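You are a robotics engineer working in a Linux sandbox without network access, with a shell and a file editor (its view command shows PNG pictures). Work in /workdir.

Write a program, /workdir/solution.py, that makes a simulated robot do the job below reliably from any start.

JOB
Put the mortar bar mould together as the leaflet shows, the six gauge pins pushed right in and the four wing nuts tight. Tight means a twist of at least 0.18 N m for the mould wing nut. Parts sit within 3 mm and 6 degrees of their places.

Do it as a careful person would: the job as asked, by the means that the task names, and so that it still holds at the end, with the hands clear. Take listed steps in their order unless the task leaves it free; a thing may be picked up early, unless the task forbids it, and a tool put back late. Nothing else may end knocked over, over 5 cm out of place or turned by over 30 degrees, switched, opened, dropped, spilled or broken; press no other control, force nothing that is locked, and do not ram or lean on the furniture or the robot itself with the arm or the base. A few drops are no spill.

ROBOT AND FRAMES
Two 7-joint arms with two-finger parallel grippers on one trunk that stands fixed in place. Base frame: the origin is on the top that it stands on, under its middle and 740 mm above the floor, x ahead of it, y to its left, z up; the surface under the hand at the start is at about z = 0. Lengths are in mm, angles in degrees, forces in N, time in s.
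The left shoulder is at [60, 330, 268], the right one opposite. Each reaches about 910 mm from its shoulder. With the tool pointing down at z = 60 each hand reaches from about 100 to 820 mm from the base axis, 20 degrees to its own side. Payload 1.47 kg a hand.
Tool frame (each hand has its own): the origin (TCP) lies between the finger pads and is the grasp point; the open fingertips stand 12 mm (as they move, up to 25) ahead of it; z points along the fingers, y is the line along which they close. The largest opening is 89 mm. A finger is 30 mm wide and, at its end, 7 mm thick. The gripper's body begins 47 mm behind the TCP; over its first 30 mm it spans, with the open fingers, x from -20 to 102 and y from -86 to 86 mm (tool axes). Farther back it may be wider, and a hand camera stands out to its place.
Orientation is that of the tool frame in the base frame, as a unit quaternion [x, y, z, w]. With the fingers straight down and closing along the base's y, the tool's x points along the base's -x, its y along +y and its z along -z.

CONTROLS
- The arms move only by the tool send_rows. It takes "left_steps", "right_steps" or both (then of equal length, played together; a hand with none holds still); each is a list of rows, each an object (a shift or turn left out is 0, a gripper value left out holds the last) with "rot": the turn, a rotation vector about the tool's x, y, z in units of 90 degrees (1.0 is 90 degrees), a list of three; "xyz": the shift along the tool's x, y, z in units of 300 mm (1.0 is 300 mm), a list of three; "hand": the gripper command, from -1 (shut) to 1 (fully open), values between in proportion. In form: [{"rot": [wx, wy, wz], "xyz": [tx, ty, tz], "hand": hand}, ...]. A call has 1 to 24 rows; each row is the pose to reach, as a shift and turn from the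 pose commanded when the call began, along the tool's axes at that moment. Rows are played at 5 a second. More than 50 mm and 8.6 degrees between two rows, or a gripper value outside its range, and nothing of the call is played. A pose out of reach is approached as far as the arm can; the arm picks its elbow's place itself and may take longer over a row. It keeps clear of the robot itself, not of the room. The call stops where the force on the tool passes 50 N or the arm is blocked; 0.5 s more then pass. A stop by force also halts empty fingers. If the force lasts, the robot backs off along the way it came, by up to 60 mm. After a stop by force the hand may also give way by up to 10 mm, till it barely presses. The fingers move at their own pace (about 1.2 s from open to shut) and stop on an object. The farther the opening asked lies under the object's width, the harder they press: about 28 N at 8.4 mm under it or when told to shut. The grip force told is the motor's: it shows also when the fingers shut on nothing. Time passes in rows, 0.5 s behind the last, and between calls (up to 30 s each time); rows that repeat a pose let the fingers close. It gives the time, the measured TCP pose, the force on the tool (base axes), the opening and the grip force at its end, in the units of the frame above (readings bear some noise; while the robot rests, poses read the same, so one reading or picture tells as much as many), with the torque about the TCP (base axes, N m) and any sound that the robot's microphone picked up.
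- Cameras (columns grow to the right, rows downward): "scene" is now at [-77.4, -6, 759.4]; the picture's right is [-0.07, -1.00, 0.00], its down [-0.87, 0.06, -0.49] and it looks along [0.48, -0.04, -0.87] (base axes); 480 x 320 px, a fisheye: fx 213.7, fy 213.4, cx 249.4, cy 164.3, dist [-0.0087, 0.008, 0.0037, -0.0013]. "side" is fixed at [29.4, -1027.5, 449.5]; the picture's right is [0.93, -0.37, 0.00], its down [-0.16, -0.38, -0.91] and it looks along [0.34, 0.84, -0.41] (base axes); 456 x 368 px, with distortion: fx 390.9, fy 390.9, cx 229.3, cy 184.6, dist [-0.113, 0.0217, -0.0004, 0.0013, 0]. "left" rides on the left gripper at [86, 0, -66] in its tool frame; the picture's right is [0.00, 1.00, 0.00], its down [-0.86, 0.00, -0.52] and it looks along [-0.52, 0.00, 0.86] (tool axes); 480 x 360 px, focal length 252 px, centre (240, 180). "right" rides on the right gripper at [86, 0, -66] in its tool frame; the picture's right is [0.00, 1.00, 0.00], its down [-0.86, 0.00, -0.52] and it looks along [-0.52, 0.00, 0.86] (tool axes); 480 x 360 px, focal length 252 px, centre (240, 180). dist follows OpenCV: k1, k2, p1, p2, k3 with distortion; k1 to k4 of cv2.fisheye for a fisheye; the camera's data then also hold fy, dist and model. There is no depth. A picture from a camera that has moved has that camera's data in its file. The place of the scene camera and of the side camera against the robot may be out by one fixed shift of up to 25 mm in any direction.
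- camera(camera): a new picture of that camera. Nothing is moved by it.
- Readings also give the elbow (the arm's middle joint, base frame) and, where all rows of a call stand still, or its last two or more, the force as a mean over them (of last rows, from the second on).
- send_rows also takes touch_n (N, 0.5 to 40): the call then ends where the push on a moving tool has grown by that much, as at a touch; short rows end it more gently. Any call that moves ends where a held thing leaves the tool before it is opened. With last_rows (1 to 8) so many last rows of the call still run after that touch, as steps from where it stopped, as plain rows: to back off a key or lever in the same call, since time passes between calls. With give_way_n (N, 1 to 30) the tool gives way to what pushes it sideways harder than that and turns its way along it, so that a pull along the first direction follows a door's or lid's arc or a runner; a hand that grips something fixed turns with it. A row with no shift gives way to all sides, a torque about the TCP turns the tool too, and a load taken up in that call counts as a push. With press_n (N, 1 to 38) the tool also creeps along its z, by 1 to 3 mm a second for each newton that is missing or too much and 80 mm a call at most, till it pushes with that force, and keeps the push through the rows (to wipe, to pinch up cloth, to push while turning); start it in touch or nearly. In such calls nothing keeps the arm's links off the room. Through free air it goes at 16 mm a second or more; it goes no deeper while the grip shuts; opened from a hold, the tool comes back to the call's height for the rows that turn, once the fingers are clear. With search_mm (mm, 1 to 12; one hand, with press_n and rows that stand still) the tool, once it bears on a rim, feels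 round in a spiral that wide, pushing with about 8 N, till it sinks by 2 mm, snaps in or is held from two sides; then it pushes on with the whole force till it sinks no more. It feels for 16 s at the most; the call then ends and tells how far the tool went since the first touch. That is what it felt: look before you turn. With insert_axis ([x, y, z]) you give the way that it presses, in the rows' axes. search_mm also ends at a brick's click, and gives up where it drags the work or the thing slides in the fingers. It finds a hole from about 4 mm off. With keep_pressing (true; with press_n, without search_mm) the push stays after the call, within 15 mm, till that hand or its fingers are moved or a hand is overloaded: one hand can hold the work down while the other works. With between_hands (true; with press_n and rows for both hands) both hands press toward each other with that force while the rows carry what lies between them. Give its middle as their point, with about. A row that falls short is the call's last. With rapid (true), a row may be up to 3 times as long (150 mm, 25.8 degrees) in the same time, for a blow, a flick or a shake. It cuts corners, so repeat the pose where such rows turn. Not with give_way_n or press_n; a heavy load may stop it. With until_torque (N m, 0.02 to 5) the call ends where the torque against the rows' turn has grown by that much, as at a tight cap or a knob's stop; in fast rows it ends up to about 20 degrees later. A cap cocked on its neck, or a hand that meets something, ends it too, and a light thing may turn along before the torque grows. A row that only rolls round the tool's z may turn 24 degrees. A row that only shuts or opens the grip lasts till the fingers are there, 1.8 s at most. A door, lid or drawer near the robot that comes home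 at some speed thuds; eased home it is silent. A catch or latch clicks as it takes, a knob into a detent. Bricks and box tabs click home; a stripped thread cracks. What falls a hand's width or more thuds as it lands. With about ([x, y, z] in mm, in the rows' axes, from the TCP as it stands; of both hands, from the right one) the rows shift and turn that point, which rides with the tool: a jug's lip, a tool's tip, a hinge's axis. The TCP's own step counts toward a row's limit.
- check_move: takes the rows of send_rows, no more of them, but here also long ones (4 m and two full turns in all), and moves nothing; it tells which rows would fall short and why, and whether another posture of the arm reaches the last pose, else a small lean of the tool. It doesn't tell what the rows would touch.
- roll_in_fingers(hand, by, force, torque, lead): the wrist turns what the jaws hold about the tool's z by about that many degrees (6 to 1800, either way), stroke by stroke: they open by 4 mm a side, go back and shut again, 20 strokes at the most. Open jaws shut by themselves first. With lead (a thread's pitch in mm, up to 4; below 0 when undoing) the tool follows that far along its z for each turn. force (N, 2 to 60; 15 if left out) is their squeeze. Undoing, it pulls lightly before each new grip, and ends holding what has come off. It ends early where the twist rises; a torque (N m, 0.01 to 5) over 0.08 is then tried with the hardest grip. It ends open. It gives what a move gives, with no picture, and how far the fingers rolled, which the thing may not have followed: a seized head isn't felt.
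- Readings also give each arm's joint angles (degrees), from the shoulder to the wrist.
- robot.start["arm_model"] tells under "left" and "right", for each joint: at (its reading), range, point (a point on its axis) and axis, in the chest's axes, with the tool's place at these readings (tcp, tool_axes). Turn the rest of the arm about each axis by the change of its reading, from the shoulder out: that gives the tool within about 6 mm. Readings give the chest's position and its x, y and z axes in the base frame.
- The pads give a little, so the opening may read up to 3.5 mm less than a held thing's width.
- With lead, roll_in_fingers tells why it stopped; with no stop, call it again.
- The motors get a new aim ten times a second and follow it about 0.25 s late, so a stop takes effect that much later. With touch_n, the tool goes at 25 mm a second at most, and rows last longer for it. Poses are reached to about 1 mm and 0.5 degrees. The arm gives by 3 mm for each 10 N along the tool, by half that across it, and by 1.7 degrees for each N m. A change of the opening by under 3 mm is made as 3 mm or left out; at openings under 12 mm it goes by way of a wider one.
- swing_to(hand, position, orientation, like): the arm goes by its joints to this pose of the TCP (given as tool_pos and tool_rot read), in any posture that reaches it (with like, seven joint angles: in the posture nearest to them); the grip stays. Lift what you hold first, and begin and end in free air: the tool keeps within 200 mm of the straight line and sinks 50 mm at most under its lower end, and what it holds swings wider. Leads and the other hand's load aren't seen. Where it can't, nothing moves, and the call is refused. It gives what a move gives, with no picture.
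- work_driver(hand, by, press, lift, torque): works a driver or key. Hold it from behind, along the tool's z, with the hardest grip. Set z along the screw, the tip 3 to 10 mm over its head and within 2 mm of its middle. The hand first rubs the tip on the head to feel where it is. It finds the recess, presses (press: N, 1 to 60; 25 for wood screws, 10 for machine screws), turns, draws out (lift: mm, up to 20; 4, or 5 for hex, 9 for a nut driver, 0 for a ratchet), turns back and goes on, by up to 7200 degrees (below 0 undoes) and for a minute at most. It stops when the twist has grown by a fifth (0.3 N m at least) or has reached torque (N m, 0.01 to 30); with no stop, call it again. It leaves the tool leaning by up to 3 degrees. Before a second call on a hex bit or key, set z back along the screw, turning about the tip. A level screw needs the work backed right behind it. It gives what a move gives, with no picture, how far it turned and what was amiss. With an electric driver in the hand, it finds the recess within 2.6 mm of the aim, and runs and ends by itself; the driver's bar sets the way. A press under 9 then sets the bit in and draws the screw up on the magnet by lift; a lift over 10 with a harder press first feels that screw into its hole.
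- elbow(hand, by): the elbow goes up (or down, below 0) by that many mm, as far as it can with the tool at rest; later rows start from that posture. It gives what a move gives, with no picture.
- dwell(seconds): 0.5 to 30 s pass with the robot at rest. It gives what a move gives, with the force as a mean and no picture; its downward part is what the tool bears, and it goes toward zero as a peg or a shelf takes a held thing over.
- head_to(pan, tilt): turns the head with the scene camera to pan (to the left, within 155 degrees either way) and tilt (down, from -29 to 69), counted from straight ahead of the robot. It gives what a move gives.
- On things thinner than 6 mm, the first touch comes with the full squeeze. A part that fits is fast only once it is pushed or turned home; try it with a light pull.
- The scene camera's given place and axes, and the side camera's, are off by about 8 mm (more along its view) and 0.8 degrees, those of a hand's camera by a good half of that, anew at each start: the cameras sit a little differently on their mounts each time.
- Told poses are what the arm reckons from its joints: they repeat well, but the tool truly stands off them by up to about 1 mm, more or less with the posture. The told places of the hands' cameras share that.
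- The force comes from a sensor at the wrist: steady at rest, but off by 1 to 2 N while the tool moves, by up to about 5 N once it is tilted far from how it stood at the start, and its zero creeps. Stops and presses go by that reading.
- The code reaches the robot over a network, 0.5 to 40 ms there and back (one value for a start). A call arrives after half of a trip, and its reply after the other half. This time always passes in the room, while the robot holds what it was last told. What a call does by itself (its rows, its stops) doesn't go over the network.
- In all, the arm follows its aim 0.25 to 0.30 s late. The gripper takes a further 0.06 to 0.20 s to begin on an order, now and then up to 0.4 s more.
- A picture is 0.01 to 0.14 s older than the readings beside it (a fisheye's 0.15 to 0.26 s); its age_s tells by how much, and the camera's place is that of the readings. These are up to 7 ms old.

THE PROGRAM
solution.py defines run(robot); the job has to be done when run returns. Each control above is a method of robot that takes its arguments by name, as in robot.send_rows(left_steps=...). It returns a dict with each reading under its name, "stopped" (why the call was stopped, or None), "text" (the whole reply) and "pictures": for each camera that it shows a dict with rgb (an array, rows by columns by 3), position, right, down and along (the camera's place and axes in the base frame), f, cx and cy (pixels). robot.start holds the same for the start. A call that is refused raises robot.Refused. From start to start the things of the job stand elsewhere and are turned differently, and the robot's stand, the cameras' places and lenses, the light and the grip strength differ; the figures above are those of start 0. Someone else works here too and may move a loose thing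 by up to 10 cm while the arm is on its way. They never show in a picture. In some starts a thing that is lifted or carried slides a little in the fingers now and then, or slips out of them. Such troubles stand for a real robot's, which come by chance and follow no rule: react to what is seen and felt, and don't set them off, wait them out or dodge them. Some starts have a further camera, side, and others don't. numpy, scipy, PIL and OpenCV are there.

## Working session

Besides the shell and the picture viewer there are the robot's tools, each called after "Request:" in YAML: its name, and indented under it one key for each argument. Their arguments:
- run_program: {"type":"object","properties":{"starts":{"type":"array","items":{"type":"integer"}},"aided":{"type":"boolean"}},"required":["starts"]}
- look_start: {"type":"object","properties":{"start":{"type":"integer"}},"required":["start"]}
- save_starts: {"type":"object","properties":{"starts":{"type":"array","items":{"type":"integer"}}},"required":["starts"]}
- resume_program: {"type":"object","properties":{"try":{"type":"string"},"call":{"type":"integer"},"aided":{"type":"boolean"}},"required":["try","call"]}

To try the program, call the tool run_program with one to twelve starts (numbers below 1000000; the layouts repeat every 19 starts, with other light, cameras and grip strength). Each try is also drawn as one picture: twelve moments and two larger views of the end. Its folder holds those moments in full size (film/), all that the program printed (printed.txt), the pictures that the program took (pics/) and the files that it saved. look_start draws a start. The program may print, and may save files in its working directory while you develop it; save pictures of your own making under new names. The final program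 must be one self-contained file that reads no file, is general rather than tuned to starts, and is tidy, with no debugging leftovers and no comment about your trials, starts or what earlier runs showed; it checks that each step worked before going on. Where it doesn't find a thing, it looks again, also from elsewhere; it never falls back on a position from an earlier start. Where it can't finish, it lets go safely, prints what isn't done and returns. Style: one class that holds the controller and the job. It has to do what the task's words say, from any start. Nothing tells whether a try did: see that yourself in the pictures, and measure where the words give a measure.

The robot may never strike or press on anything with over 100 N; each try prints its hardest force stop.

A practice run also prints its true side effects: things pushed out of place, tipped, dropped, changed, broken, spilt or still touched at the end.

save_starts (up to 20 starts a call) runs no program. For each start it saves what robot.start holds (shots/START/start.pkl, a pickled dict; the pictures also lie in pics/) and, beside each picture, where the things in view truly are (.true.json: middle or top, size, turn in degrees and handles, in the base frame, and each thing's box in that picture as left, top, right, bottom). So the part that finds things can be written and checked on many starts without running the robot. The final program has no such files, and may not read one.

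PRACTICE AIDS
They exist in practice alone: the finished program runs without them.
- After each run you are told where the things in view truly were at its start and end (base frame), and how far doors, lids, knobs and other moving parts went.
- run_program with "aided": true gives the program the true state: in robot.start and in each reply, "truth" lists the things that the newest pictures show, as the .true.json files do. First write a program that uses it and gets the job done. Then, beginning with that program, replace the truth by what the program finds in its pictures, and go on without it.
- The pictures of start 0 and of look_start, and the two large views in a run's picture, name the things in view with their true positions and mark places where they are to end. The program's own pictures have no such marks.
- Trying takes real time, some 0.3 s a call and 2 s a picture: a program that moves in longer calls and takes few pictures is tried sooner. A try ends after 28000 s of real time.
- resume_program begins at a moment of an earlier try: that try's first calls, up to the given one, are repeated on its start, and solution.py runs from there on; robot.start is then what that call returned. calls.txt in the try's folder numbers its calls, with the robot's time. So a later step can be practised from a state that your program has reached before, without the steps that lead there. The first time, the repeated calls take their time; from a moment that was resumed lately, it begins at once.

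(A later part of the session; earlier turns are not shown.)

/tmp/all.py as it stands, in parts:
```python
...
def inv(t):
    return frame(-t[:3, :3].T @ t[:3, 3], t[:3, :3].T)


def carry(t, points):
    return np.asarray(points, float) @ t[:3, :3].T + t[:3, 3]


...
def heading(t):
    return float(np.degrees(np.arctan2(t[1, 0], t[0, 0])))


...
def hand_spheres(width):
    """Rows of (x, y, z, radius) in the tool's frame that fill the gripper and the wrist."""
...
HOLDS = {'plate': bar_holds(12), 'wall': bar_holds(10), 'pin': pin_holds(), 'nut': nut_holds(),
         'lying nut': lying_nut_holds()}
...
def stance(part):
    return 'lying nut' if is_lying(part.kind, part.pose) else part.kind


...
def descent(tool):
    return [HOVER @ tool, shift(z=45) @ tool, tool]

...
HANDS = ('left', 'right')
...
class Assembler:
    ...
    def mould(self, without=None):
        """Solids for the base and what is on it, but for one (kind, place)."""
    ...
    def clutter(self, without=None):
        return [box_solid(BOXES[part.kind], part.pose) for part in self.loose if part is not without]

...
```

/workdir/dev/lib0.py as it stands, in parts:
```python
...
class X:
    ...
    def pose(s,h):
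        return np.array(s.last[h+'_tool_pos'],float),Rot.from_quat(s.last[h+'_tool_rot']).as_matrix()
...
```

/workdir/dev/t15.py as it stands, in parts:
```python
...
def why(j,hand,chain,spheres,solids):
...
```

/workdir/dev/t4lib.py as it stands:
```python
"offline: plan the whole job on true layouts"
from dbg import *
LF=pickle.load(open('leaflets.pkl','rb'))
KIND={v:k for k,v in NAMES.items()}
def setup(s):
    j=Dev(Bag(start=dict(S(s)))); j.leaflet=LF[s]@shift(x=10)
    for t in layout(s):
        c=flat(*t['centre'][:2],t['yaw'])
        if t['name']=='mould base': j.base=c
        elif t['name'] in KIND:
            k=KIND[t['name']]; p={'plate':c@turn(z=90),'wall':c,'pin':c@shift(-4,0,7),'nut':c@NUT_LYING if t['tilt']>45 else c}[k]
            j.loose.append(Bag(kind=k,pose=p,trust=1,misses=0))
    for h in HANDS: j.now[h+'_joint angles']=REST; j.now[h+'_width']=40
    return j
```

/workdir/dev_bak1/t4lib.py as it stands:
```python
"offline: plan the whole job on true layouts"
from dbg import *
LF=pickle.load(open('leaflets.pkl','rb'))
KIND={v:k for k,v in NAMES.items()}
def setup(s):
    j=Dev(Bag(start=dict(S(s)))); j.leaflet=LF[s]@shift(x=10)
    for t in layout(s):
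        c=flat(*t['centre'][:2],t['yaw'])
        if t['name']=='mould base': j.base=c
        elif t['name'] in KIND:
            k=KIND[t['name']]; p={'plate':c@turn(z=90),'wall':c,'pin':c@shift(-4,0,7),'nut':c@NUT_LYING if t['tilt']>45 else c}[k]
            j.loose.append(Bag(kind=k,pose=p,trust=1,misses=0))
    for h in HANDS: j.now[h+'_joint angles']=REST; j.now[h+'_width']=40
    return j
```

```bash
cd /workdir/dev && cat i_xfit.py i_yjob.py z_dev.py
```

```text
    # ------------------------------------------------------------ fitting the parts

    def place_of_load(self, seat):
        return inv(seat) @ self.tool() @ self.load.grip

    def line_up(self, pose, back):
        """Bring the load to a pose by way of a point just before it, where the arm's sag is taken out."""
        goal = pose @ inv(self.load.grip)
        self.move(shift(*back) @ goal, step=12)
        self.aims[self.hand] = self.tool()
        self.move(goal, step=5, rest=2)

    def wiggle(self, way, depth, radius, **options):
        """Go depth along the z of a frame while weaving across it, so that a part slips off any rim."""
        rows = np.arange(1, 25)
        weave = radius * np.sin(2 * np.pi * rows[:, None] / (8, 6, 12)) * (1, 1, 0.35)
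        return self.play([way @ flat(*sway, depth * row / 24) @ inv(way) @ self.aim
                          for row, sway in zip(rows, weave)], **options)

    def wrench(self):
        return np.concatenate([self.reading('ft_force'), self.reading('wrist_torque')])

    def ease(self, free):
        """Shift and turn away from what pushes the load sideways; free is the wrench with nothing touched."""
        x, y, _, _, _, twist = self.wrench() - free
        spot = self.aim[:3, 3]
        step = np.clip((0.25 * x, 0.25 * y, 3 * twist), (-1, -1, -0.5), (1, 1, 0.5))
        self.move(shift(*spot) @ flat(*step) @ shift(*-spot) @ self.aim)

    def deliver(self):
        """Bring the load to the handiest free seat, or else to a spot from where it can go there."""
        load = self.load
        seats, costs, joints = self.puts(self.hand, load.kind, [load])
        costs = costs[0] + self.effort(self.hand, joints[0])
        load.tries += 1
        if load.astray or load.tries > 3 or not np.isfinite(costs.min()):
            self.set_aside()
            return False
        i, spin = seats[costs.argmin()]
        above = approach(load.kind, self.seat(load.kind, i) @ turn(z=spin), load.grip)[0]
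        self.travel(joints[0, costs.argmin()], above)
        view = self.look()
        self.sight_load(view)
        self.sight_mould(view)
        if load.astray:
            raise Mishap(f'the {load.kind} has slid in the fingers')
        put_in = {'pin': self.insert_pin, 'nut': self.start_nut}.get(load.kind, self.lower_bar)
        put_in(self.seat(load.kind, i) @ turn(z=spin))
        self.fitted[load.kind].add(i)
        return True

    def level_bar(self, seat):
        """If the bar has swivelled in the fingers, raise its low end; tells the height of the other above the seat."""
        aim, load, grip = self.aim, self.load, self.load.grip
        self.sight_load(self.look())
        self.aims[self.hand] = aim
        if abs(self.place_of_load(seat)[0, 3]) > 4.5:
            load.grip = grip
        place = self.place_of_load(seat)
        tilt = rotvec(place)[1]
        end = carry(place, (-np.sign(tilt) * HALF[load.kind][0] * 0.92, 0, 0))
        if abs(tilt) > 1:
            self.move(seat @ shift(*end) @ turn(y=-tilt) @ shift(*-end) @ inv(seat) @ self.aim, step=1.2)
        return end[2]

    def sink_bar(self, seat, free, entry):
        """Work a bar down stage by stage; tells whether it came to rest on the base."""
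        for _ in range(14):
            height = self.place_of_load(seat)[2, 3]
            stopped = self.wiggle(seat @ DOWN, min(height + 4, 4 if height > entry - 6 else 11), 1.1, touch_n=9)
            height = self.level_bar(seat)
            if stopped and height < 2:
                return True
            if height > entry - 2.5:
                return False
            if stopped:
                self.move(shift(z=2.5) @ self.aim, step=1, rest=2)
            self.ease(free)
        return False

    def lower_bar(self, seat):
        load = self.load
        entry = STUD_TOP - BASE_TOP if load.kind == 'plate' else BAR_HEIGHT
        self.line_up(shift(z=entry + 1.5) @ seat, 5 * UP)
        free = self.wrench()
        self.wiggle(seat @ DOWN, 4.5, 1.3 + 0.3 * load.tries)
        if not self.sink_bar(seat, free, entry):
            for _ in range(int((entry + 14 - self.place_of_load(seat)[2, 3]) / 11)):
                self.wiggle(seat @ DOWN, -11, 0.8)
            raise Mishap(f'the {load.kind} did not go in')
        if load.kind == 'plate':
            self.move(shift(*-seat[:3, 1] * (1.8 + self.place_of_load(seat)[1, 3])) @ self.aim, step=1, rest=1)
        self.let_go()
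        self.move(HOVER @ self.aim, step=20)

    def feel_in(self, way, start, depth):
        """From start, work a small load by depth along the z of way into its seat; tells whether it went in."""
        for x, y in ((0, 0), (1.2, 0), (-1.2, 0), (0, 1.2), (0, -1.2)):
            self.line_up(way @ shift(x, y) @ inv(way) @ start, -4 * way[:3, 2])
            self.wiggle(way, 4.5, 1.5, touch_n=8)
            for attempt in range(5):
                gone = (self.tool() @ self.load.grip - start)[:3, 3] @ way[:3, 2]
                if gone > depth - 1.5:
                    return True
                if attempt == 4 or (attempt and gone < 4.5):
                    break
                self.wiggle(way, depth + 1 - gone, 0.8, touch_n=6)
            self.wiggle(way, -gone - 2, 0.5)
        return False

    def insert_pin(self, seat):
        self.move(approach('pin', seat, self.load.grip)[1], step=15)
        if not self.feel_in(seat @ turn(y=90), seat @ shift(x=-25.5), 24.5):
            self.load.astray = True
            raise Mishap('the pin did not go in')
        grip = self.load.grip
        self.let_go()
        self.push_pin(seat, grip)

    def push_pin(self, seat, grip):
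        """Push a pin home with the edge of the shut fingers, turned as they would be to hold it at grip."""
        edge = carry(inv(grip), [(x, 0, fingertip(0) - z) for x in (-15.1, 15.1) for z in range(25)])
        home = seat @ shift(x=-16 - edge[np.abs(edge[:, 2]) < 6.5, 0].max()) @ inv(grip)
        self.move(shift(*-10 * seat[:3, 0]) @ home, step=10)
        self.jaws(0)
        self.glide(shift(*4 * seat[:3, 0]) @ home, step=1, touch_n=7)
        if (home - self.tool())[:3, 3] @ seat[:3, 0] > 2:
            self.wiggle(seat @ turn(y=90), 12, 0.8, touch_n=10)
        self.move(shift(*-10 * seat[:3, 0]) @ home, step=10)
        self.move(shift(z=80) @ self.aim)

    def start_nut(self, seat):
        if not self.feel_in(seat @ DOWN, shift(z=STUD_TOP - MOULD_TOP + 1.5) @ seat, 8.5):
            self.load.astray = True
            raise Mishap('the nut did not go onto its stud')
        self.let_go()
        self.move(HOVER @ self.aim, step=20)

    # ------------------------------------------------------------ tightening

    def plan_turning(self, i):
        """The hand, and the stretch of its wrist's turn over a stud, that are the least awkward."""
        plans, solids = [], self.mould(('nut', i)) + self.clutter()
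        tools = [self.seat('nut', i) @ turn(z=yaw) @ TURNING for yaw in range(0, 360, 15)]
        chains = [[HOVER @ tool] + [tool @ turn(z=roll) for roll in np.linspace(-20, 205, 10)] for tool in tools]
        for hand in HANDS:
            costs, joints = self.stations(hand, chains, hand_spheres(NUT_CLEAR), solids)
            costs += self.effort(hand, joints)
            k = costs.argmin()
            plans.append(Bag(hand=hand, yaw=15 * k, joints=joints[k], cost=costs[k]))
        best = min(plans, key=lambda plan: plan.cost)
        if not np.isfinite(best.cost):
            raise Mishap('no room to turn the nut')
        return best

    def roll(self, start, was, to, step=22.0, **options):
        """Turn the tool about its axis, between angles counted from start; tells the angle that it got to."""
        count = int(abs(to - was) / step) + 1
        sink = np.linspace(0, max(to - was, 0) / 150, count + 1)
        stopped = self.play([start @ turn(z=angle) @ shift(z=depth)
                             for angle, depth in zip(np.linspace(was, to, count + 1), sink)][1:], **options)
        if stopped and 'torque' not in stopped:
            raise Mishap(f'the turn was cut short: {stopped}')
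        return (heading(inv(start) @ self.tool()) + 60) % 360 - 60 if stopped else to

    def twist(self):
        return self.reading('wrist_torque')[2]

    def screw_down(self, start, angle):
        """Half turns with the hub between the pads till the nut bears, then small steps till it is tight."""
        bearing, unloaded = False, []
        for _ in range(22):
            unloaded.append(self.twist())
            if abs(self.jaws(0) - 12) > 2.5:
                raise Mishap('the nut was not caught')
            if not bearing and angle < 180:
                angle = self.roll(start, angle, 180, until_torque=0.15)
                bearing = angle != 180
            for _ in range(int(min(205 - angle, 70) / 5) if bearing else 0):
                angle = self.roll(start, angle, angle + 5, step=1.3)
                if self.twist() - np.mean(unloaded) > TIGHT:
                    self.jaws(NUT_CLEAR)
                    return
            bearing = self.twist() - np.mean(unloaded) > 0.12
            self.jaws(NUT_CLEAR)
            if angle > 160:
                angle = self.roll(start, angle, angle - 180)
        raise Mishap('the nut does not get tight')

    def tighten(self, i):
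        plan = self.plan_turning(i)
        self.use(plan.hand)
        self.jaws(NUT_CLEAR)
        self.travel(plan.joints, HOVER @ self.seat('nut', i) @ turn(z=plan.yaw) @ TURNING)
        view = self.look()
        self.sight_mould(view)
        nut = self.sight_nut(view, i)
        start = self.seat('nut', i) @ turn(z=plan.yaw) @ TURNING
        angle = self.roll(HOVER @ start, 0, (heading(start) - heading(nut) + 15) % 180 - 15)
        self.move(shift(z=25) @ start @ turn(z=angle), step=25)
        self.move(start @ turn(z=angle), step=5, touch_n=6)
        self.screw_down(start, angle)
        self.move(shift(z=70) @ self.aim)
        if self.sight_nut(self.look(), i)[2, 3] > MOULD_TOP + 3:
            raise Mishap('the nut binds before it is down')
        self.tight.add(i)
        if len(self.tight) == COUNT['nut']:
            self.inspected.clear()

    # ------------------------------------------------------------ the job

    def recover(self):
        """After a mishap, get the hand straight up into free air."""
        for _ in range(3):
            spheres = self.bulk(self.reading('width'), self.load)
            rise = TRAVEL_FLOOR + 15 - (carry(self.tool(), spheres[:, :3])[:, 2] - spheres[:, 3]).min()
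            if self.load is None and rise > 0:
                self.jaws(min(self.reading('width') + 12, WIDE))
            if rise <= 0 or not self.glide(shift(z=rise + 1) @ self.aim, step=5, touch_n=20):
                return
            if self.load:
                self.leads.append(self.tool()[:3, 3])
                self.let_go()

    def persist(self, step, *arguments, tries=16):
        """Repeat a step till it tells that it is done, getting clear and looking again after each mishap."""
        upset = False
        for _ in range(tries):
            try:
                if upset:
                    self.recover()
                if self.base_lost:
                    self.find_mould()
                upset = False
                if step(*arguments) is not False:
                    return
            except (Mishap, ValueError, cv2.error, self.robot.Refused) as mishap:
                self.note(mishap)
                upset = True
        raise Mishap(f'{step.__name__} did not succeed')

    @staticmethod
    def note(mishap):
        print('Trying again:', mishap)

    def ready_hand(self, hand):
        self.use(hand)
        self.calibrate()

    def fit_next(self, kind):
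        """One go at bringing another part of a kind to its seat."""
        if self.load is None:
            if self.leads:
                self.search(lambda: all(self.missing(other) <= 0 for other in COUNT), limit=4)
            pick = self.plan(kind)
            if pick is None:
                self.loose = [part for part in self.loose if part.kind != kind]
                self.search(lambda: self.missing(kind) <= 0)
                return False
            if pick.slide is not None:
                self.drag(pick)
                return False
            self.pick_up(pick)
        return self.deliver()

    def press_home(self, i):
        holds = [option for option in HOLDS['pin'] if option.final]
        chains = [[approach('pin', self.seat('pin', i), option.grip)] for option in holds]
        rated = {hand: self.rate_holds(hand, holds, chains, self.mould(('pin', i)) + self.clutter()) for hand in HANDS}
        hand = min(HANDS, key=lambda hand: rated[hand][0].min())
        k = rated[hand][0].argmin()
        if not np.isfinite(rated[hand][0][k, 0]):
            raise Mishap('no room to push the pin')
        self.use(hand)
        self.jaws(0)
        self.travel(rated[hand][1][k, 0], chains[k][0][0])
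        self.sight_mould(self.look())
        for pose in approach('pin', self.seat('pin', i), holds[k].grip)[1:3]:
            self.move(pose, step=10, touch_n=8)
        self.push_pin(self.seat('pin', i), holds[k].grip)

    def inspect_pins(self, side):
        """Look at the pins of one end plate, and push in one that stands out."""
        plate = self.base @ PLACES['plate'][side]
        self.jaws(WIDE)
        try:
            view = self.look_at(carry(plate, (0, -6, 20)), (200, 250), (12, 28), lambda pose: abs(
                carry(inv(plate), (pose @ CAMERA_MOUNT)[:3, 3])[1] + 30) / 20 + 2 * abs(pose[:3, 0] @ plate[:3, 0]))
        except Mishap:
            self.use(HANDS[self.hand == 'left'])
            raise
        self.sight_mould(view)
        for i in sorted(self.fitted['pin'] & set(range(3 * side, 3 * side + 3))):
            if self.sight_pin(view, i) > 1.5:
                self.press_home(i)
                return False
        self.inspected.add(side)
        return True

    def next_step(self):
        """The first thing on the leaflet that is still to do."""
        for kind in COUNT:
            if self.load and self.load.kind != kind and len(self.fitted[kind]) < COUNT[kind]:
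                return self.set_aside,
            if len(self.fitted[kind]) < COUNT[kind]:
                return self.fit_next, kind
            if kind == 'pin' and len(self.inspected) < 2:
                return self.inspect_pins, min({0, 1} - self.inspected)
        slack = [i for i in (0, 3, 1, 2) if i not in self.tight]
        return (self.tighten, slack[0]) if slack else None

    def advance(self):
        step, *arguments = self.next_step()
        return step(*arguments)

    def withdraw(self):
        """Set down what is still held, and raise the hand."""
        for step in (self.recover, self.set_aside, self.park):
            try:
                if self.load or step != self.set_aside:
                    self.persist(step, tries=3)
            except Mishap as mishap:
                print(mishap)

    def work(self):
        try:
            self.persist(self.get_bearings, tries=4)
            for hand in HANDS[::-1]:
                self.persist(self.ready_hand, hand, tries=4)
            self.persist(self.read_leaflet, tries=4)
            self.persist(self.search, lambda: all(self.missing(kind) <= 0 for kind in COUNT), tries=4)
            for _ in range(60):
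                if self.next_step() is None:
                    break
                self.persist(self.advance)
        except Mishap as mishap:
            print('Giving up:', mishap)
        self.withdraw()
        undone = [f'{COUNT[kind] - len(places)} x {kind} not fitted' for kind, places in self.fitted.items()
                  if len(places) < COUNT[kind]]
        undone += ['pins not checked'] * (len(self.inspected) < 2)
        undone += [f'{4 - len(self.tight)} x nut not tight'] * (len(self.tight) < 4)
        print('Not done: ' + ', '.join(undone) if undone else 'The mould is assembled and its nuts are tight.')

import pickle, time, os, copy, traceback
np.set_printoptions(precision=2,suppress=True,linewidth=200)
NAMES={'plate':'end plate','wall':'mould wall','pin':'gauge pin','nut':'mould wing nut'}
class Spy:
    "logs pictures, states and truth for offline work"
    def __init__(s,robot):
        s.r=robot; s.Refused=robot.Refused; s.start=robot.start; s.truth=robot.start.get('truth'); s.job=None; s.n=0; s.T=time.time(); s.calls=0; s.f=open('trace.txt','w')
    def __getattr__(s,name):
        def call(**k):
            s.calls+=1
            try: o=getattr(s.r,name)(**k)
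            except s.r.Refused as e:
                print(s.calls,name,'REFUSED',e,np.round(k.get('like',[])),np.round(k.get('position',[])),file=s.f,flush=True); raise
            j=s.job
            if name=='camera':
                s.truth=o.get('truth'); s.n+=1
                where=[f.name for f in traceback.extract_stack() if f.name not in('call','look','<module>')][-3:]
                pickle.dump(dict(picture=o['pictures'][k['camera']],camera=k['camera'],truth=s.truth,state=j.snapshot(),where=where,call=s.calls),open(f'v{s.n:03d}.pkl','wb'))
                print(s.calls,'camera',k['camera'],f'v{s.n:03d}',where,file=s.f,flush=True)
            elif name!='check_move':
                h=j.hand; extra=[l for l in o['text'].split('\n') if (':' not in l[:26] or l.startswith(('sound','heard'))) and 'joints allow' not in l and not l.startswith('stopped')]
                print(s.calls,name,h,len(k.get(h+'_steps',[])),{a:b for a,b in k.items() if a in('touch_n','press_n','search_mm','until_torque','give_way_n')},'t',o['t'],o[h+'_tool_pos'],'F',o[h+'_ft_force'],'T',o[h+'_wrist_torque'],'w',o[h+'_width'],o[h+'_grip_force'],'q',np.round(o[h+'_joint angles']).astype(int).tolist(),(o['stopped'] or '')[:90],extra or '',file=s.f,flush=True)
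            return o
        return call
class Dev(Assembler):
    def snapshot(s):
        d={k:v for k,v in vars(s).items() if k not in('robot','now','dice') and not callable(v)}
        d['now']={k:v for k,v in s.now.items() if k not in('pictures','truth')}
        return d
    def say(s,*a):
        print('   #',*a,f"[{s.robot.calls} t={s.now['t']} real={time.time()-s.robot.T:.0f}]",file=s.robot.f,flush=True)
    def truth(s,kind,spot):
        L=[t for t in s.robot.truth or [] if t['name']==NAMES.get(kind,'mould base')]
        if L:
            t=min(L,key=lambda t:np.linalg.norm(np.array(t['centre'])-spot)); return np.array(t['centre']),t['yaw'],t['tilt']
    def err(s,kind,pose):
        t=s.truth(kind,middle(kind,pose) if kind in BOXES else pose[:3,3])
        if t is None: return 'unseen'
        m=middle(kind,pose) if kind in BOXES else pose[:3,3]
        return f"err{np.round(m-t[0],1)} yaw{wrap(heading(pose)-t[1]-90*(kind=='plate'),180):.1f} tilt{t[2]}"
    def sight_load(s,view,fresh=False):
        g=s.load.grip
        try: r=super().sight_load(view,fresh)
        except Mishap as m: s.say(m); raise
        d=s.load.grip; p=np.array([s.load.pad[0],0,s.load.pad[1]]); e=d@inv(g)
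        print('   # load',s.load.kind,f'{r.score:.2f}',r.count,'ASTRAY '+str(r.x.round(1)) if s.load.astray else '','same' if d is g else np.append(carry(e,p)-p,rotvec(e)).round(1),s.err(s.load.kind,view.tool@d),file=s.robot.f,flush=True); return r
    def fit_mould(s,view,reaches):
        r=super().fit_mould(view,reaches); print('   # mould',f'{r.score:.2f}',r.count,r.x.round(2),s.err('base',r.base),file=s.robot.f,flush=True); return r
    def note(s,m):
        print('   # MISHAP',repr(m)[:150],[f.name for f in traceback.extract_tb(m.__traceback__)][3:],file=s.robot.f,flush=True)
        if not isinstance(m,Mishap): traceback.print_exc(file=s.robot.f)
    def advance(s):
        st=s.next_step(); r=super().advance(); print('   # STEP',st[0].__name__,st[1:],r,s.now['t'],file=s.robot.f,flush=True); return r
    def pick_up(s,p):
        print('   # PICK',p.hand,stance(p.part),p.part.spot.round(),p.hold.pitch,p.hold.opening,p.hold.final,round(p.cost,1),file=s.robot.f,flush=True); return super().pick_up(p)
    def set_aside(s):
        s.say('ASIDE',s.load.stance,s.load.astray,s.load.tries); return super().set_aside()
    def drag(s,p):
        s.say('DRAG',p.part.kind); return super().drag(p)
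    def level_bar(s,seat):
        r=super().level_bar(seat); print('   # height',round(r,1),file=s.robot.f); return r
    def sight_nut(s,v,i):
        r=super().sight_nut(v,i); print('   # nut',i,r[2,3].round(1),s.err('nut',r),file=s.robot.f); return r
    def sight_pin(s,v,i):
        r=super().sight_pin(v,i); print('   # pin',i,round(r,1),s.err('pin',s.seat('pin',i)),file=s.robot.f); return r
def resumed(robot,path):
    spy=Spy(robot); j=Dev.__new__(Dev); vars(j).update(pickle.load(open('/workdir/runs/'+path+'.pkl','rb'))['state']); vars(j).setdefault('failed',{h:[] for h in HANDS}); j.robot=spy; spy.job=j; j.dice=np.random.default_rng(0); j.now=robot.start; j.skew=dict(j.offsets); j.aims={h:j.tool(h) for h in HANDS}; return j
def tell(j,w=''):
    print(w,j.reading('tool_pos'),'F',j.reading('ft_force'),'T',j.reading('wrist_torque'),'w',j.reading('width'),(j.now['stopped'] or '')[:230])
def true(j,kind):
    j.look(); p=j.tool()[:3,3]; L=[t for t in j.robot.truth if t['name']==NAMES[kind]]
    if L: t=min(L,key=lambda t:np.linalg.norm(np.array(t['centre'])-p)); print('   truth',t['centre'],t['yaw'],t['tilt'],t.get('foot_top_z'))
```

```bash
cd /workdir/dev && cat o1.txt | tail -2; cat t5.py t15.py; cat g_holds.py
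```

```text
7 29s plL10(0,0) plL0(0,0) waL10(1,0) waR10(1,0) waR10(1,0) waL16(4,1) piL0(1,1) piL0(1,1) piL0(1,1) piR0(2,1) piR4(3,2) piL6(5,1) lyL1(1,0) lyR0(1,0) lyR0(2,1) nuR11(3,0)
8 11s plR0(1,0) plR10(1,0) waR10(0,0) waR10(1,0) waL0(1,0) waL10(2,0) piL0(2,1) piL0(2,1) piL0(2,1) piL0(2,1) piR0(2,1) piL4(4,2) lyR0(2,1)[1,4] lyR0(2,1) lyL2(3,0) lyL0(4,2)
from t4lib import *
def why(j,hand,chain,opening,solids):
    chain=np.array(chain); sp=hand_spheres(opening); m=carry_all(chain,sp[:,:3]); room=j.room()
    a=[clearance(m,sp[:,3],solids).min(),clearance(m,sp[:,3],room[:3]).min(),clearance(m,sp[:,3],room[3:6]).min(),clearance(m,sp[:,3],room[6:]).min(),clearance(m[:1],sp[:,3],room).min(),(m[...,2]-sp[:,3]).min()]
    arm=j.arms[hand]; q,real=postures(arm,chain[-1:]); q=q[0]; st=np.where(real[0],strain(arm,q),np.inf)
    other=j.arm_spheres(HANDS[hand=='left'],REST)
    return f'stuff/pole/leaf/ped/hover/floor {np.round(a)} strain {np.round(st,1)} room {np.round(j.arm_room(hand,q,sp,solids+room,other))} q {q[0].round()}'
if __name__=='__main__':
  for s,xy in ((1,(93,41)),(9,(100,-16)),(15,(58,59)),(16,(77,71))):
    j=setup(s); p=min(j.loose,key=lambda p:np.linalg.norm(p.pose[:2,3]-xy)); j.loose=[p]; print(s,heading(p.pose))
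    for hand in HANDS:
      for k in (0,2,8,10): print('  ',hand,k,why(j,hand,descent(p.pose@inv(HOLDS['wall'][k].grip)),36,j.mould()))
  for s in (5,10):
    j=setup(s); j.loose=[]; j.fitted.update(plate={0,1},wall={0,1,2,3})
    for hand in HANDS:
        seats,c,_=j.puts(hand,'pin',HOLDS['pin'][:4]); print(s,hand,c.min(axis=0))
        for i in np.flatnonzero(~np.isfinite(c.min(axis=0))):
            if hand=='left':
              for k in (0,2): print('   ',i,j.seat('pin',i)[:2,3],why(j,hand,approach('pin',j.seat('pin',i),HOLDS['pin'][k].grip),32,j.mould(('pin',i))))
from t4lib import *
def why(j,hand,chain,spheres,solids):
    arm=j.arms[hand]; room=j.room(); other=j.arm_spheres(HANDS[hand=='left'],REST); chain=np.array(chain); m=carry_all(chain,spheres[:,:3])
    sp=[clearance(m,spheres[:,3],[s]).min() for s in solids+room]; k=int(np.argmin(sp))
    out=f'tool {sp[k]:.0f}@{k-len(solids)}'
    J,real=postures(arm,chain[-1:]); 
    for q in J[real]:
        q=q[None]; links,tool=link_spheres(arm,q),carry_all(tool_frames(arm,q),spheres[:,:3]); up=arm.link<=2
        ev=np.concatenate([links,tool],axis=1); rr=np.concatenate([arm.radii,spheres[:,3]])
        out+=f" | s{strain(arm,q)[0]:.0f} l{clearance(links[:,2:],arm.radii[2:],solids+room)[0]-8:.0f} u{sphere_gap(tool,spheres[:,3],links[:,up],arm.radii[up])[0]-12:.0f} o{sphere_gap(ev,rr,other[:,:3],other[:,3])[0]-50:.0f}"
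    return out
if __name__=='__main__':
    j=setup(1); j.fitted['plate']={0,1}; j.fitted['wall']={0,1,2}; p=[q for q in j.loose if q.kind=='wall' and q.pose[0,3]<100][0]; j.loose=[q for q in j.loose if q.kind in('pin','nut') or q is p]
    for hand in HANDS:
        for share,yaw,pitch in itertools.product((.92,.6,-.92),(0,180),(0,25)):
            o=hold(np.eye(4),(share*82.5,0,30),yaw,pitch,(0,13),10,28,0)
            print(hand,share,yaw,pitch,why(j,hand,descent(p.pose@inv(o.grip)),hand_spheres(28),j.mould()+j.clutter(p))[:150])


# ---------------------------------------------------------------- ways to take hold of the parts

def hold(rest, point, yaw, pitch, pad, width, opening, cost, final=True):
    """A grip (the part's frame in the tool's frame) that puts a spot of the pads on a point of the resting part."""
    tool = shift(*point) @ turn(z=yaw) @ DOWN @ turn(y=pitch) @ shift(-pad[0], 0, -pad[1])
    return Bag(grip=inv(tool) @ rest, pad=pad, pitch=pitch, width=width, opening=opening, cost=cost, final=final)


def low_pad(pitch, depth, width):
    """The spot (x, z) well inside a pitched pad that lies depth above the pad's lowest corner."""
    sin, cos = abs(np.sin(np.radians(pitch))), np.cos(np.radians(pitch))
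    inward = min(depth / (1.6 * sin + 0.25 * cos), 15.0) if pitch else 15.0
    return np.sign(pitch) * (inward - 15), fingertip(width) - (depth - inward * sin) / cos


def bar_holds(width):
    """Over the middle, where a bar hangs level; with the camera dipped it sees the bar's near end best."""
    ways = [(-12, 0), (0, 0.7), (15, 1.2), (30, 1.4), (45, 2.2)]
    return [hold(np.eye(4), (0, 0, 26), yaw, pitch, (0, 13), width, opening, cost + extra)
            for yaw in (0, 180) for pitch, cost in ways for opening, extra in ((36, 0), (24, 1))]


def drag_holds(kind):
    """Near either end of a bar: good for sliding it along the bench only."""
    length, half = HALF[kind]
    return [hold(np.eye(4), (share * length, 0, 30), yaw, pitch, (0, 13), 2 * half, 28, abs(pitch) / 30)
            for share in (-0.92, -0.76, -0.6, 0.6, 0.76, 0.92) for yaw in (0, 180) for pitch in (0, 7, -7, 14, -14, 25)]


def pin_holds():
    """By the head; a hold that is to push the pin home leaves the shoulder free."""
    ways = [(-17.5, 180, 0, 0), (-17.5, 0, 0, 0.7), (-14.5, 180, 15, 1.5), (-14.5, 0, -15, 2)]
    holds = [hold(PIN_LYING, (x, 0, 7), yaw, pitch, low_pad(pitch, 5.2, 16), 16, opening, cost + extra)
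             for x, yaw, pitch, cost in ways for opening, extra in ((32, 0), (24, 1))]
    return holds + [hold(PIN_LYING, (-8, 0, 7), yaw, pitch, low_pad(pitch, 6, 16), 16, 32, 1 + abs(pitch) / 30, False)
                    for yaw in (0, 180) for pitch in (0, 20, -20, 40)]


def lying_nut_holds():
    """By the wing tips, so that pitching the tool stands the nut up; the others only serve to move it."""
    ways = [(-90, 0, 0), (-90, -12, 0.3), (-90, -24, 1), (-90, -35, 2), (90, 25, 3), (90, 35, 3), (90, 45, 4)]
    moves = [(90, 0, 1), (90, 12, 1.5), (90, -20, 2), (-90, 12, 1.5), (-90, 25, 2.2), (-90, 40, 3)]
    holds = [hold(NUT_LYING, (0, -4.5, 3), yaw, pitch, low_pad(pitch, 3.3, 36), 36, 50, cost, (yaw, pitch, cost) in ways)
             for yaw, pitch, cost in ways + moves]
    return holds + [hold(NUT_LYING, (0, 0, 3), yaw, pitch, low_pad(pitch, 3.3, 21), 21, 34, 2 + pitch / 10, False)
                    for yaw in (0, 180) for pitch in (0, 8)]


def nut_holds():
    """By the hub, or else by the wing tips."""
    holds = [hold(np.eye(4), (0, 0, 6), yaw, pitch, low_pad(pitch, 4.5 if pitch else 2.8, 12), 12, 30, abs(pitch) / 20)
             for yaw in (0, 180) for pitch in (0, 20, -20, 40)]
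    return holds + [hold(np.eye(4), (0, 0, 14.5), yaw, pitch, low_pad(pitch, 10, 36), 36, 50, 1.5 + pitch / 20)
                    for yaw in (90, -90) for pitch in (0, 20)]


HOLDS = {'plate': bar_holds(12), 'wall': bar_holds(10), 'pin': pin_holds(), 'nut': nut_holds(),
         'lying nut': lying_nut_holds()}
RESTS = {'plate': np.eye(4), 'wall': np.eye(4), 'pin': PIN_LYING, 'nut': np.eye(4), 'lying nut': NUT_LYING}
SPINS = {'plate': (0,), 'wall': (0, 180), 'pin': (0,), 'nut': range(0, 360, 15)}
HOVER = shift(z=100)
PLAY = {'plate': (2, 0.3, 1, 0.1, 1, 0.2), 'wall': (2, 0.3, 1, 0.1, 1, 0.2),
        'pin': (1.5, 0.2, 0.02, 5, 0.7, 0.7), 'nut': (1.5, 0.2, 0.02, 0.7, 1.5, 2)}
THREAD_START = 6.0
PIN_OUT = shift(x=-27)
NUT_CLEAR = 48.0
TIGHT = 0.33
TURNING = shift(z=5.5 + fingertip(12)) @ DOWN


def stance(part):
    return 'lying nut' if is_lying(part.kind, part.pose) else part.kind


def approach(kind, seat, grip):
    """The tool's poses on the way that brings a held part from above to its seat."""
    if kind == 'pin':
        return [seat @ step @ inv(grip) for step in (shift(20, 0, 72), shift(z=32) @ PIN_OUT, PIN_OUT, np.eye(4))]
    if kind == 'nut':
        return descent(shift(z=THREAD_START) @ seat @ inv(grip))
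    # From a little aside and toward the camera, the bar doesn't hide what it has to go onto.
    aside = shift(30 * np.sign(grip[0, 0]), 24, 76)
    return [seat @ step @ inv(grip) for step in (aside, shift(z=60), np.eye(4))]


def descent(tool):
    return [HOVER @ tool, shift(z=45) @ tool, tool]
```

```bash
cd /workdir/dev && cat o1.txt | tail -1; cat > t16.py <<'E'
from t4lib import *
from t15 import why
def show(s,kind,xy,full):
    j=setup(s); j.fitted.update(full); p=min([q for q in j.loose if q.kind==kind],key=lambda p:np.linalg.norm(p.pose[:2,3]-xy))
    j.loose=[q for q in j.loose if q.kind=='nut' or q is p]
    print(s,kind,p.pose[:3,3],heading(p.pose),'base',j.base[:2,3],heading(j.base),'in base',carry(inv(j.base),p.pose[:3,3]),'in leaflet',carry(inv(j.leaflet),p.pose[:3,3]))
    for hand in HANDS:
        for k,o in enumerate(HOLDS[stance(p)]):
            print(hand,k,o.pitch,o.opening,why(j,hand,descent(p.pose@inv(o.grip)),hand_spheres(o.opening),j.mould()+j.clutter(p))[:130])
F=dict(plate={0,1},wall={0,1,2,3})
show(10,'pin',(600,436),F)
F['pin']=set(range(6))
show(16,'nut',(403,62),F)
show(16,'nut',(588,-88),F)
E
python3 t16.py | grep -v "^right.*tool -\?[0-9]*@-\?[0-9]*$" | cut -c1-150
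```

```text
9 20s plL0(0,0) plL0(0,0) waR0(1,0) waL16(2,0) waL18(6,1) DRAGl(1,[  2. -53.],8)[3] waL10(1,0) piL0(1,1) piL0(2,1) piR0(2,1) piR2(2,1) piR0(2,1) NOPICK pin [] nuR4(1,0) lyR2(1,0) lyL0(2,1) RELAY-lyL0(21,3) lyL3(3,1)
10 pin [600.68 436.56   7.  ] -157.0 base [286. 255.] 7.0 in base [334.46 141.86   7.  ] in leaflet [ 10.32 249.96   7.  ]
left 0 0 32 tool -16@3 | s0 l78 u310 o442 | s0 l75 u310 o451 | s1 l65 u313 o467 | s1 l37 u318 o482 | s0 l75 u310 o441 | s1 l65 u313 o423 | s1 
left 1 0 24 tool -13@3 | s0 l78 u310 o442 | s0 l75 u310 o451 | s1 l65 u313 o467 | s1 l37 u318 o482 | s0 l75 u310 o441 | s1 l65 u313 o423 | s1 
left 2 0 32 tool -16@3 | s3 l78 u310 o442 | s1 l75 u311 o451 | s1 l65 u313 o467 | s1 l37 u318 o482 | sinf l75 u311 o441 | s3 l65 u313 o423 | s
left 3 0 24 tool -13@3 | s3 l78 u310 o442 | s1 l75 u311 o451 | s1 l65 u313 o467 | s1 l37 u318 o482 | sinf l75 u311 o441 | s3 l65 u313 o423 | s
left 4 15 32 tool -15@3 | s2 l83 u290 o442 | s1 l81 u292 o453 | s1 l72 u297 o471 | s1 l43 u307 o490 | s2 l81 u290 o441 | s1 l71 u295 o423 | s1 
left 5 15 24 tool -14@3 | s2 l83 u290 o442 | s1 l81 u292 o453 | s1 l72 u297 o471 | s1 l43 u307 o490 | s2 l81 u290 o441 | s1 l71 u295 o423 | s1 
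left 6 -15 32 tool -15@3 | s3 l83 u290 o442 | s1 l81 u292 o453 | s1 l72 u297 o471 | s1 l43 u307 o490 | sinf l81 u290 o441 | s2 l71 u295 o423 | s
left 7 -15 24 tool -14@3 | s3 l83 u290 o442 | s1 l81 u292 o453 | s1 l72 u297 o471 | s1 l43 u307 o490 | sinf l81 u290 o441 | s2 l71 u295 o423 | s
left 8 0 32 tool -19@3 | s3 l79 u309 o441 | s1 l77 u310 o451 | s1 l67 u312 o467 | s1 l38 u317 o483 | sinf l77 u310 o441 | s3 l67 u312 o423 | s
left 9 20 32 tool -14@3 | sinf l63 u316 o442 | s2 l60 u316 o449 | s1 l49 u310 o460 | s1 l25 u290 o469 | sinf l60 u310 o440 | s4 l49 u297 o427 |
left 10 -20 32 tool -7@3 | sinf l84 u280 o442 | s2 l82 u283 o454 | s1 l74 u291 o473 | s1 l45 u285 o493 | sinf l82 u280 o440 | s2 l72 u286 o423 | 
left 11 40 32 tool -6@3
left 12 0 32 tool -19@3 | s0 l79 u309 o441 | s0 l77 u310 o451 | s1 l67 u312 o467 | s1 l38 u317 o483 | s0 l77 u310 o441 | s1 l67 u312 o423 | s1 
left 13 20 32 tool -7@3 | sinf l84 u280 o442 | s2 l82 u283 o454 | s1 l74 u291 o473 | s1 l45 u285 o493 | sinf l82 u280 o440 | s2 l72 u286 o423 | 
left 14 -20 32 tool -14@3 | s0 l63 u321 o442 | s0 l60 u321 o449 | s1 l49 u321 o460 | s1 l25 u314 o469 | s0 l59 u321 o440 | s1 l49 u320 o427 | s1 
left 15 40 32 tool -3@3 | s0 l51 u232 o440 | s0 l46 u223 o445 | s1 l49 u208 o457 | s1 l31 u186 o473 | s1 l57 u237 o438 | s1 l72 u234 o425 | s1 l
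16 nut [403.  62.   0.] -29.999999999999996 base [ 379. -128.] 127.00000000000001 in base [ 137.3  -133.51    0.  ] in leaflet [-20.22 144.39   0.  ]
left 0 0 30 tool -7@3 | s0 l60 u301 o377 | s0 l50 u294 o377 | s1 l38 u270 o377 | s1 l-27 u256 o377 | s0 l71 u301 o366 | s1 l87 u302 o339 | s1 
left 1 20 30 tool -5@3 | sinf l30 u239 o367 | sinf l30 u214 o367 | s3 l32 u195 o367 | s1 l-23 u184 o367
left 2 -20 30 tool -8@3 | s0 l54 u318 o386 | s0 l42 u318 o392 | s1 l28 u319 o392 | s1 l-43 u301 o392 | s0 l65 u318 o357 | s1 l77 u319 o310 | s1 
left 3 40 30 tool -5@3 | s0 l87 u174 o373 | s1 l80 u158 o373 | s1 l63 u132 o355 | s2 l-27 u101 o317 | s1 l86 u174 o368 | s1 l80 u174 o348 | s2 
left 4 0 30 tool -7@3 | sinf l60 u301 o377 | s2 l50 u289 o377 | s1 l38 u267 o377 | s1 l-27 u253 o377 | sinf l71 u301 o366 | s3 l87 u302 o339 |
left 5 20 30 tool -8@3 | sinf l54 u318 o386 | s2 l42 u304 o392 | s1 l28 u283 o392 | s1 l-43 u266 o392 | sinf l65 u318 o357 | s3 l77 u319 o310 |
left 6 -20 30 tool -5@3 | sinf l30 u239 o367 | sinf l30 u214 o367 | s3 l32 u195 o367 | s1 l-23 u184 o367
left 7 40 30 tool -15@3 | sinf l28 u276 o395 | s2 l13 u276 o409 | s1 l-2 u271 o409 | s1 l-34 u251 o409 | sinf l42 u271 o347 | s2 l54 u258 o294 
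left 8 0 50 tool -33@3 | s0 l61 u301 o377 | s0 l50 u294 o377 | s1 l38 u270 o377 | s1 l-26 u256 o377 | s0 l72 u301 o367 | s1 l87 u303 o340 | s1
left 9 20 50 tool -1@3 | s0 l90 u309 o291 | s0 l89 u309 o291 | s1 l82 u287 o291 | s2 l2 u275 o291 | s0 l89 u308 o291 | s1 l86 u307 o291 | s1 l3
left 10 0 50 tool -4@3 | s0 l61 u301 o348 | s0 l50 u294 o348 | s1 l38 u270 o348 | s1 l-26 u256 o348 | s0 l72 u301 o348 | s1 l87 u303 o340 | s1 
left 11 20 50 tool -21@3 | s0 l30 u303 o369 | s0 l19 u298 o369 | s1 l1 u272 o369 | s1 l-69 u252 o369 | s0 l38 u305 o369 | s1 l47 u308 o369 | s1 
right 0 0 30 tool -7@3 | s0 l84 u307 o292 | s0 l82 u307 o292 | s1 l75 u309 o292 | s1 l47 u316 o292 | s0 l82 u307 o278 | s1 l75 u309 o244 | s1 l
right 1 20 30 tool -5@3 | s0 l84 u306 o210 | s0 l82 u309 o210 | s1 l75 u313 o210 | s1 l49 u316 o210 | s0 l83 u305 o210 | s1 l75 u304 o210 | s1 l
right 2 -20 30 tool -8@3 | s0 l81 u313 o328 | s0 l79 u312 o328 | s1 l70 u312 o328 | s1 l38 u316 o328 | s0 l79 u315 o321 | s1 l71 u317 o272 | s1 l
right 3 40 30 tool -5@3 | s0 l80 u312 o136 | s0 l78 u315 o136 | s1 l70 u318 o136 | s1 l41 u317 o136 | s0 l79 u310 o136 | s1 l70 u307 o136 | s1 l
right 4 0 30 tool -7@3 | s0 l84 u307 o269 | s0 l82 u307 o269 | s1 l75 u309 o269 | s1 l47 u316 o269 | s0 l82 u307 o269 | s1 l75 u310 o244 | s1 l
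right 5 20 30 tool -8@3 | s0 l81 u313 o283 | s0 l79 u312 o283 | s1 l70 u312 o283 | s1 l38 u316 o283 | s0 l79 u315 o283 | s1 l71 u317 o272 | s2 l
right 6 -20 30 tool -5@3 | s0 l84 u306 o210 | s0 l82 u309 o210 | s1 l75 u313 o210 | s1 l49 u316 o210 | s0 l83 u305 o210 | s1 l75 u304 o210 | s1 l
right 7 40 30 tool -15@3 | s0 l72 u319 o318 | s0 l70 u319 o318 | s1 l59 u318 o318 | s1 l23 u319 o318 | s0 l69 u320 o318 | s1 l59 u315 o312 | s2 
right 8 0 50 tool -33@3 | s0 l84 u307 o292 | s0 l82 u307 o292 | s1 l75 u309 o292 | s1 l47 u316 o292 | s0 l82 u307 o278 | s1 l75 u309 o244 | s1 
right 9 20 50 tool -1@3 | sinf l88 u276 o293 | sinf l87 u276 o309 | s3 l79 u258 o309 | s1 l51 u251 o309 | s3 l86 u278 o269 | s1 l80 u286 o259 | 
right 10 0 50 tool -4@3 | s3 l84 u307 o292 | sinf l82 u307 o292 | s3 l75 u310 o292 | s2 l47 u316 o292 | s1 l82 u307 o278 | s1 l75 u310 o244 | s1
right 11 20 50 tool -21@3 | sinf l72 u321 o280 | sinf l69 u321 o288 | s3 l59 u310 o288 | s2 l32 u282 o288 | s2 l69 u321 o259 | s1 l59 u321 o209 |
16 nut [588.04 -87.93   6.  ] -73.0 base [ 379. -128.] 127.00000000000001 in base [ -93.8  -191.06    6.  ] in leaflet [ -7.82 -93.44   6.  ]
left 0 0 50 tool -12@3 | s0 l56 u317 o370 | s0 l45 u317 o382 | s1 l18 u318 o382 | s1 l-54 u319 o382 | s0 l52 u317 o322 | s1 l41 u318 o274 | s2
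left 1 -12 50 tool -15@3 | s0 l61 u312 o352 | s0 l58 u313 o365 | s1 l30 u316 o365 | s1 l-48 u318 o365 | s0 l58 u311 o303 | s1 l46 u313 o248 | s1
left 2 -24 50 tool -16@-12 | s0 l65 u307 o325 | s0 l61 u310 o325 | s1 l37 u314 o325 | s1 l-38 u318 o325 | s0 l62 u305 o288 | s1 l49 u306 o224 | 
left 3 -35 50 tool -20@-12 | s0 l65 u305 o282 | s0 l62 u309 o282 | s1 l45 u314 o282 | s1 l-27 u319 o282 | s0 l63 u301 o277 | s1 l49 u299 o210 | 
left 4 25 50 tool -12@3 | s0 l65 u306 o321 | s0 l61 u310 o321 | s1 l37 u314 o321 | s1 l-37 u318 o321 | s0 l62 u304 o287 | s1 l49 u305 o223 | s1
left 5 35 50 tool -9@3 | s0 l65 u305 o282 | s0 l62 u309 o282 | s1 l45 u314 o282 | s1 l-27 u319 o282 | s0 l63 u301 o277 | s1 l49 u299 o210 | s1 
left 6 45 50 tool -12@-12 | s0 l64 u306 o250 | s0 l61 u311 o250 | s1 l49 u316 o250 | s1 l-21 u320 o250 | s0 l62 u301 o250 | s1 l49 u296 o202 | 
left 7 0 50 tool -26@3 | s0 l56 u317 o370 | s0 l45 u317 o382 | s1 l18 u318 o382 | s1 l-54 u319 o382 | s0 l52 u317 o322 | s1 l41 u318 o274 | s1
left 8 12 50 tool -15@3 | s0 l61 u312 o352 | s0 l58 u313 o365 | s1 l31 u316 o365 | s1 l-48 u319 o365 | s0 l58 u312 o303 | s1 l46 u313 o248 | s1
left 9 -20 50 tool -52@3 | s2 l4 u320 o401 | s2 l-6 u321 o412 | s2 l-23 u319 o421 | s3 l-52 u316 o427 | s2 l12 u318 o372 | s3 l19 u316 o343 | s4
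left 10 12 50 tool -5@3 | s0 l30 u321 o382 | s0 l18 u321 o396 | s1 l-2 u321 o396 | s1 l-58 u320 o396 | s0 l42 u321 o349 | s1 l33 u320 o308 | s2 
left 11 25 50 tool -18@3
left 12 40 50 tool -45@3
left 13 0 34 tool -11@3 | s0 l54 u317 o371 | s0 l42 u318 o384 | s1 l16 u318 o384 | s1 l-54 u319 o384 | s0 l52 u318 o325 | s1 l40 u318 o277 | s1
left 14 8 34 tool -11@3 | s0 l41 u312 o379 | s0 l26 u312 o397 | s1 l14 u314 o397 | s1 l-35 u317 o397 | s0 l57 u313 o328 | s1 l46 u315 o279 | s1
left 15 0 34 tool -11@3 | s0 l54 u317 o371 | s1 l42 u318 o384 | s3 l16 u318 o384 | sinf l-54 u319 o384 | s0 l52 u318 o325 | s1 l40 u318 o277 | 
left 16 8 34 tool -15@3 | s0 l46 u321 o360 | s1 l43 u321 o373 | s3 l10 u317 o373 | sinf l-32 u298 o373 | s0 l43 u321 o321 | s1 l33 u321 o277 | 
right 0 0 50 tool -12@3 | sinf l78 u310 o432 | s1 l75 u310 o440 | s1 l65 u313 o442 | s1 l36 u318 o449 | sinf l75 u310 o413 | s2 l65 u313 o348 |
right 1 -12 50 tool -15@3 | s4 l82 u294 o435 | s1 l79 u296 o440 | s1 l70 u301 o444 | s1 l40 u311 o453 | sinf l79 u295 o408 | s1 l70 u299 o344 | s
right 2 -24 50 tool -16@-12 | sinf l83 u272 o437 | s3 l80 u276 o440 | s1 l72 u285 o445 | s1 l42 u279 o457 | sinf l80 u273 o383 | s2 l70 u281 o324
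right 3 -35 50 tool -20@-12 | s4 l67 u245 o416 | s1 l65 u233 o392 | s1 l68 u216 o383 | s1 l35 u191 o375 | s2 l76 u247 o419 | s1 l73 u234 o379 | s
right 4 25 50 tool -12@3 | sinf l83 u270 o437 | s3 l80 u274 o440 | s1 l72 u281 o445 | s1 l42 u275 o457 | s2 l70 u279 o322 | s1 l38 u299 o247
right 5 35 50 tool -9@3 | s1 l67 u245 o416 | s1 l65 u233 o392 | s1 l68 u216 o383 | s1 l35 u191 o375 | s2 l76 u247 o419 | s1 l73 u234 o379 | s1 l
right 6 45 50 tool -12@-12 | s0 l31 u222 o419 | s0 l24 u216 o410 | s1 l25 u205 o388 | s1 l24 u186 o373 | s0 l36 u224 o398 | s1 l50 u221 o341 | s
right 7 0 50 tool -26@3 | s0 l78 u309 o432 | s0 l75 u310 o440 | s1 l65 u312 o442 | s1 l36 u317 o449 | s0 l75 u310 o413 | s1 l65 u313 o348 | s1 
right 8 12 50 tool -15@3 | s1 l82 u294 o435 | s1 l79 u296 o440 | s1 l70 u301 o444 | s1 l40 u311 o453 | s1 l79 u295 o408 | s1 l70 u299 o344 | s1 
right 9 -20 50 tool -52@3 | s0 l62 u321 o424 | s0 l59 u321 o439 | s1 l47 u321 o440 | s1 l23 u311 o443 | s0 l59 u321 o413 | s1 l47 u320 o366 | s1 
right 10 12 50 tool -5@3 | sinf l71 u319 o428 | s2 l68 u319 o441 | s1 l57 u320 o441 | s1 l30 u319 o445 | sinf l68 u319 o412 | s3 l57 u320 o354 | 
right 11 25 50 tool -18@3 | sinf l54 u286 o421 | s2 l51 u285 o436 | s1 l40 u278 o440 | s1 l18 u260 o441 | sinf l51 u281 o410 | s3 l40 u269 o375 |
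right 13 0 34 tool -11@3 | s0 l77 u310 o431 | s0 l75 u311 o440 | s1 l64 u313 o442 | s1 l36 u318 o449 | s0 l75 u310 o412 | s1 l64 u313 o348 | s1 
right 14 8 34 tool -11@3 | s0 l76 u311 o430 | s0 l74 u313 o441 | s1 l64 u315 o441 | s1 l37 u319 o447 | s0 l74 u311 o405 | s1 l64 u313 o340 | s1 
right 15 0 34 tool -11@3 | s0 l77 u310 o431 | s0 l75 u311 o440 | s1 l64 u313 o442 | s1 l36 u318 o449 | s0 l75 u311 o412 | s1 l64 u313 o348 | s1 
right 16 8 34 tool -15@3 | s0 l77 u309 o432 | s0 l75 u309 o440 | s1 l65 u311 o443 | s1 l35 u316 o451 | s0 l75 u311 o420 | s1 l65 u314 o357 | s1 
```

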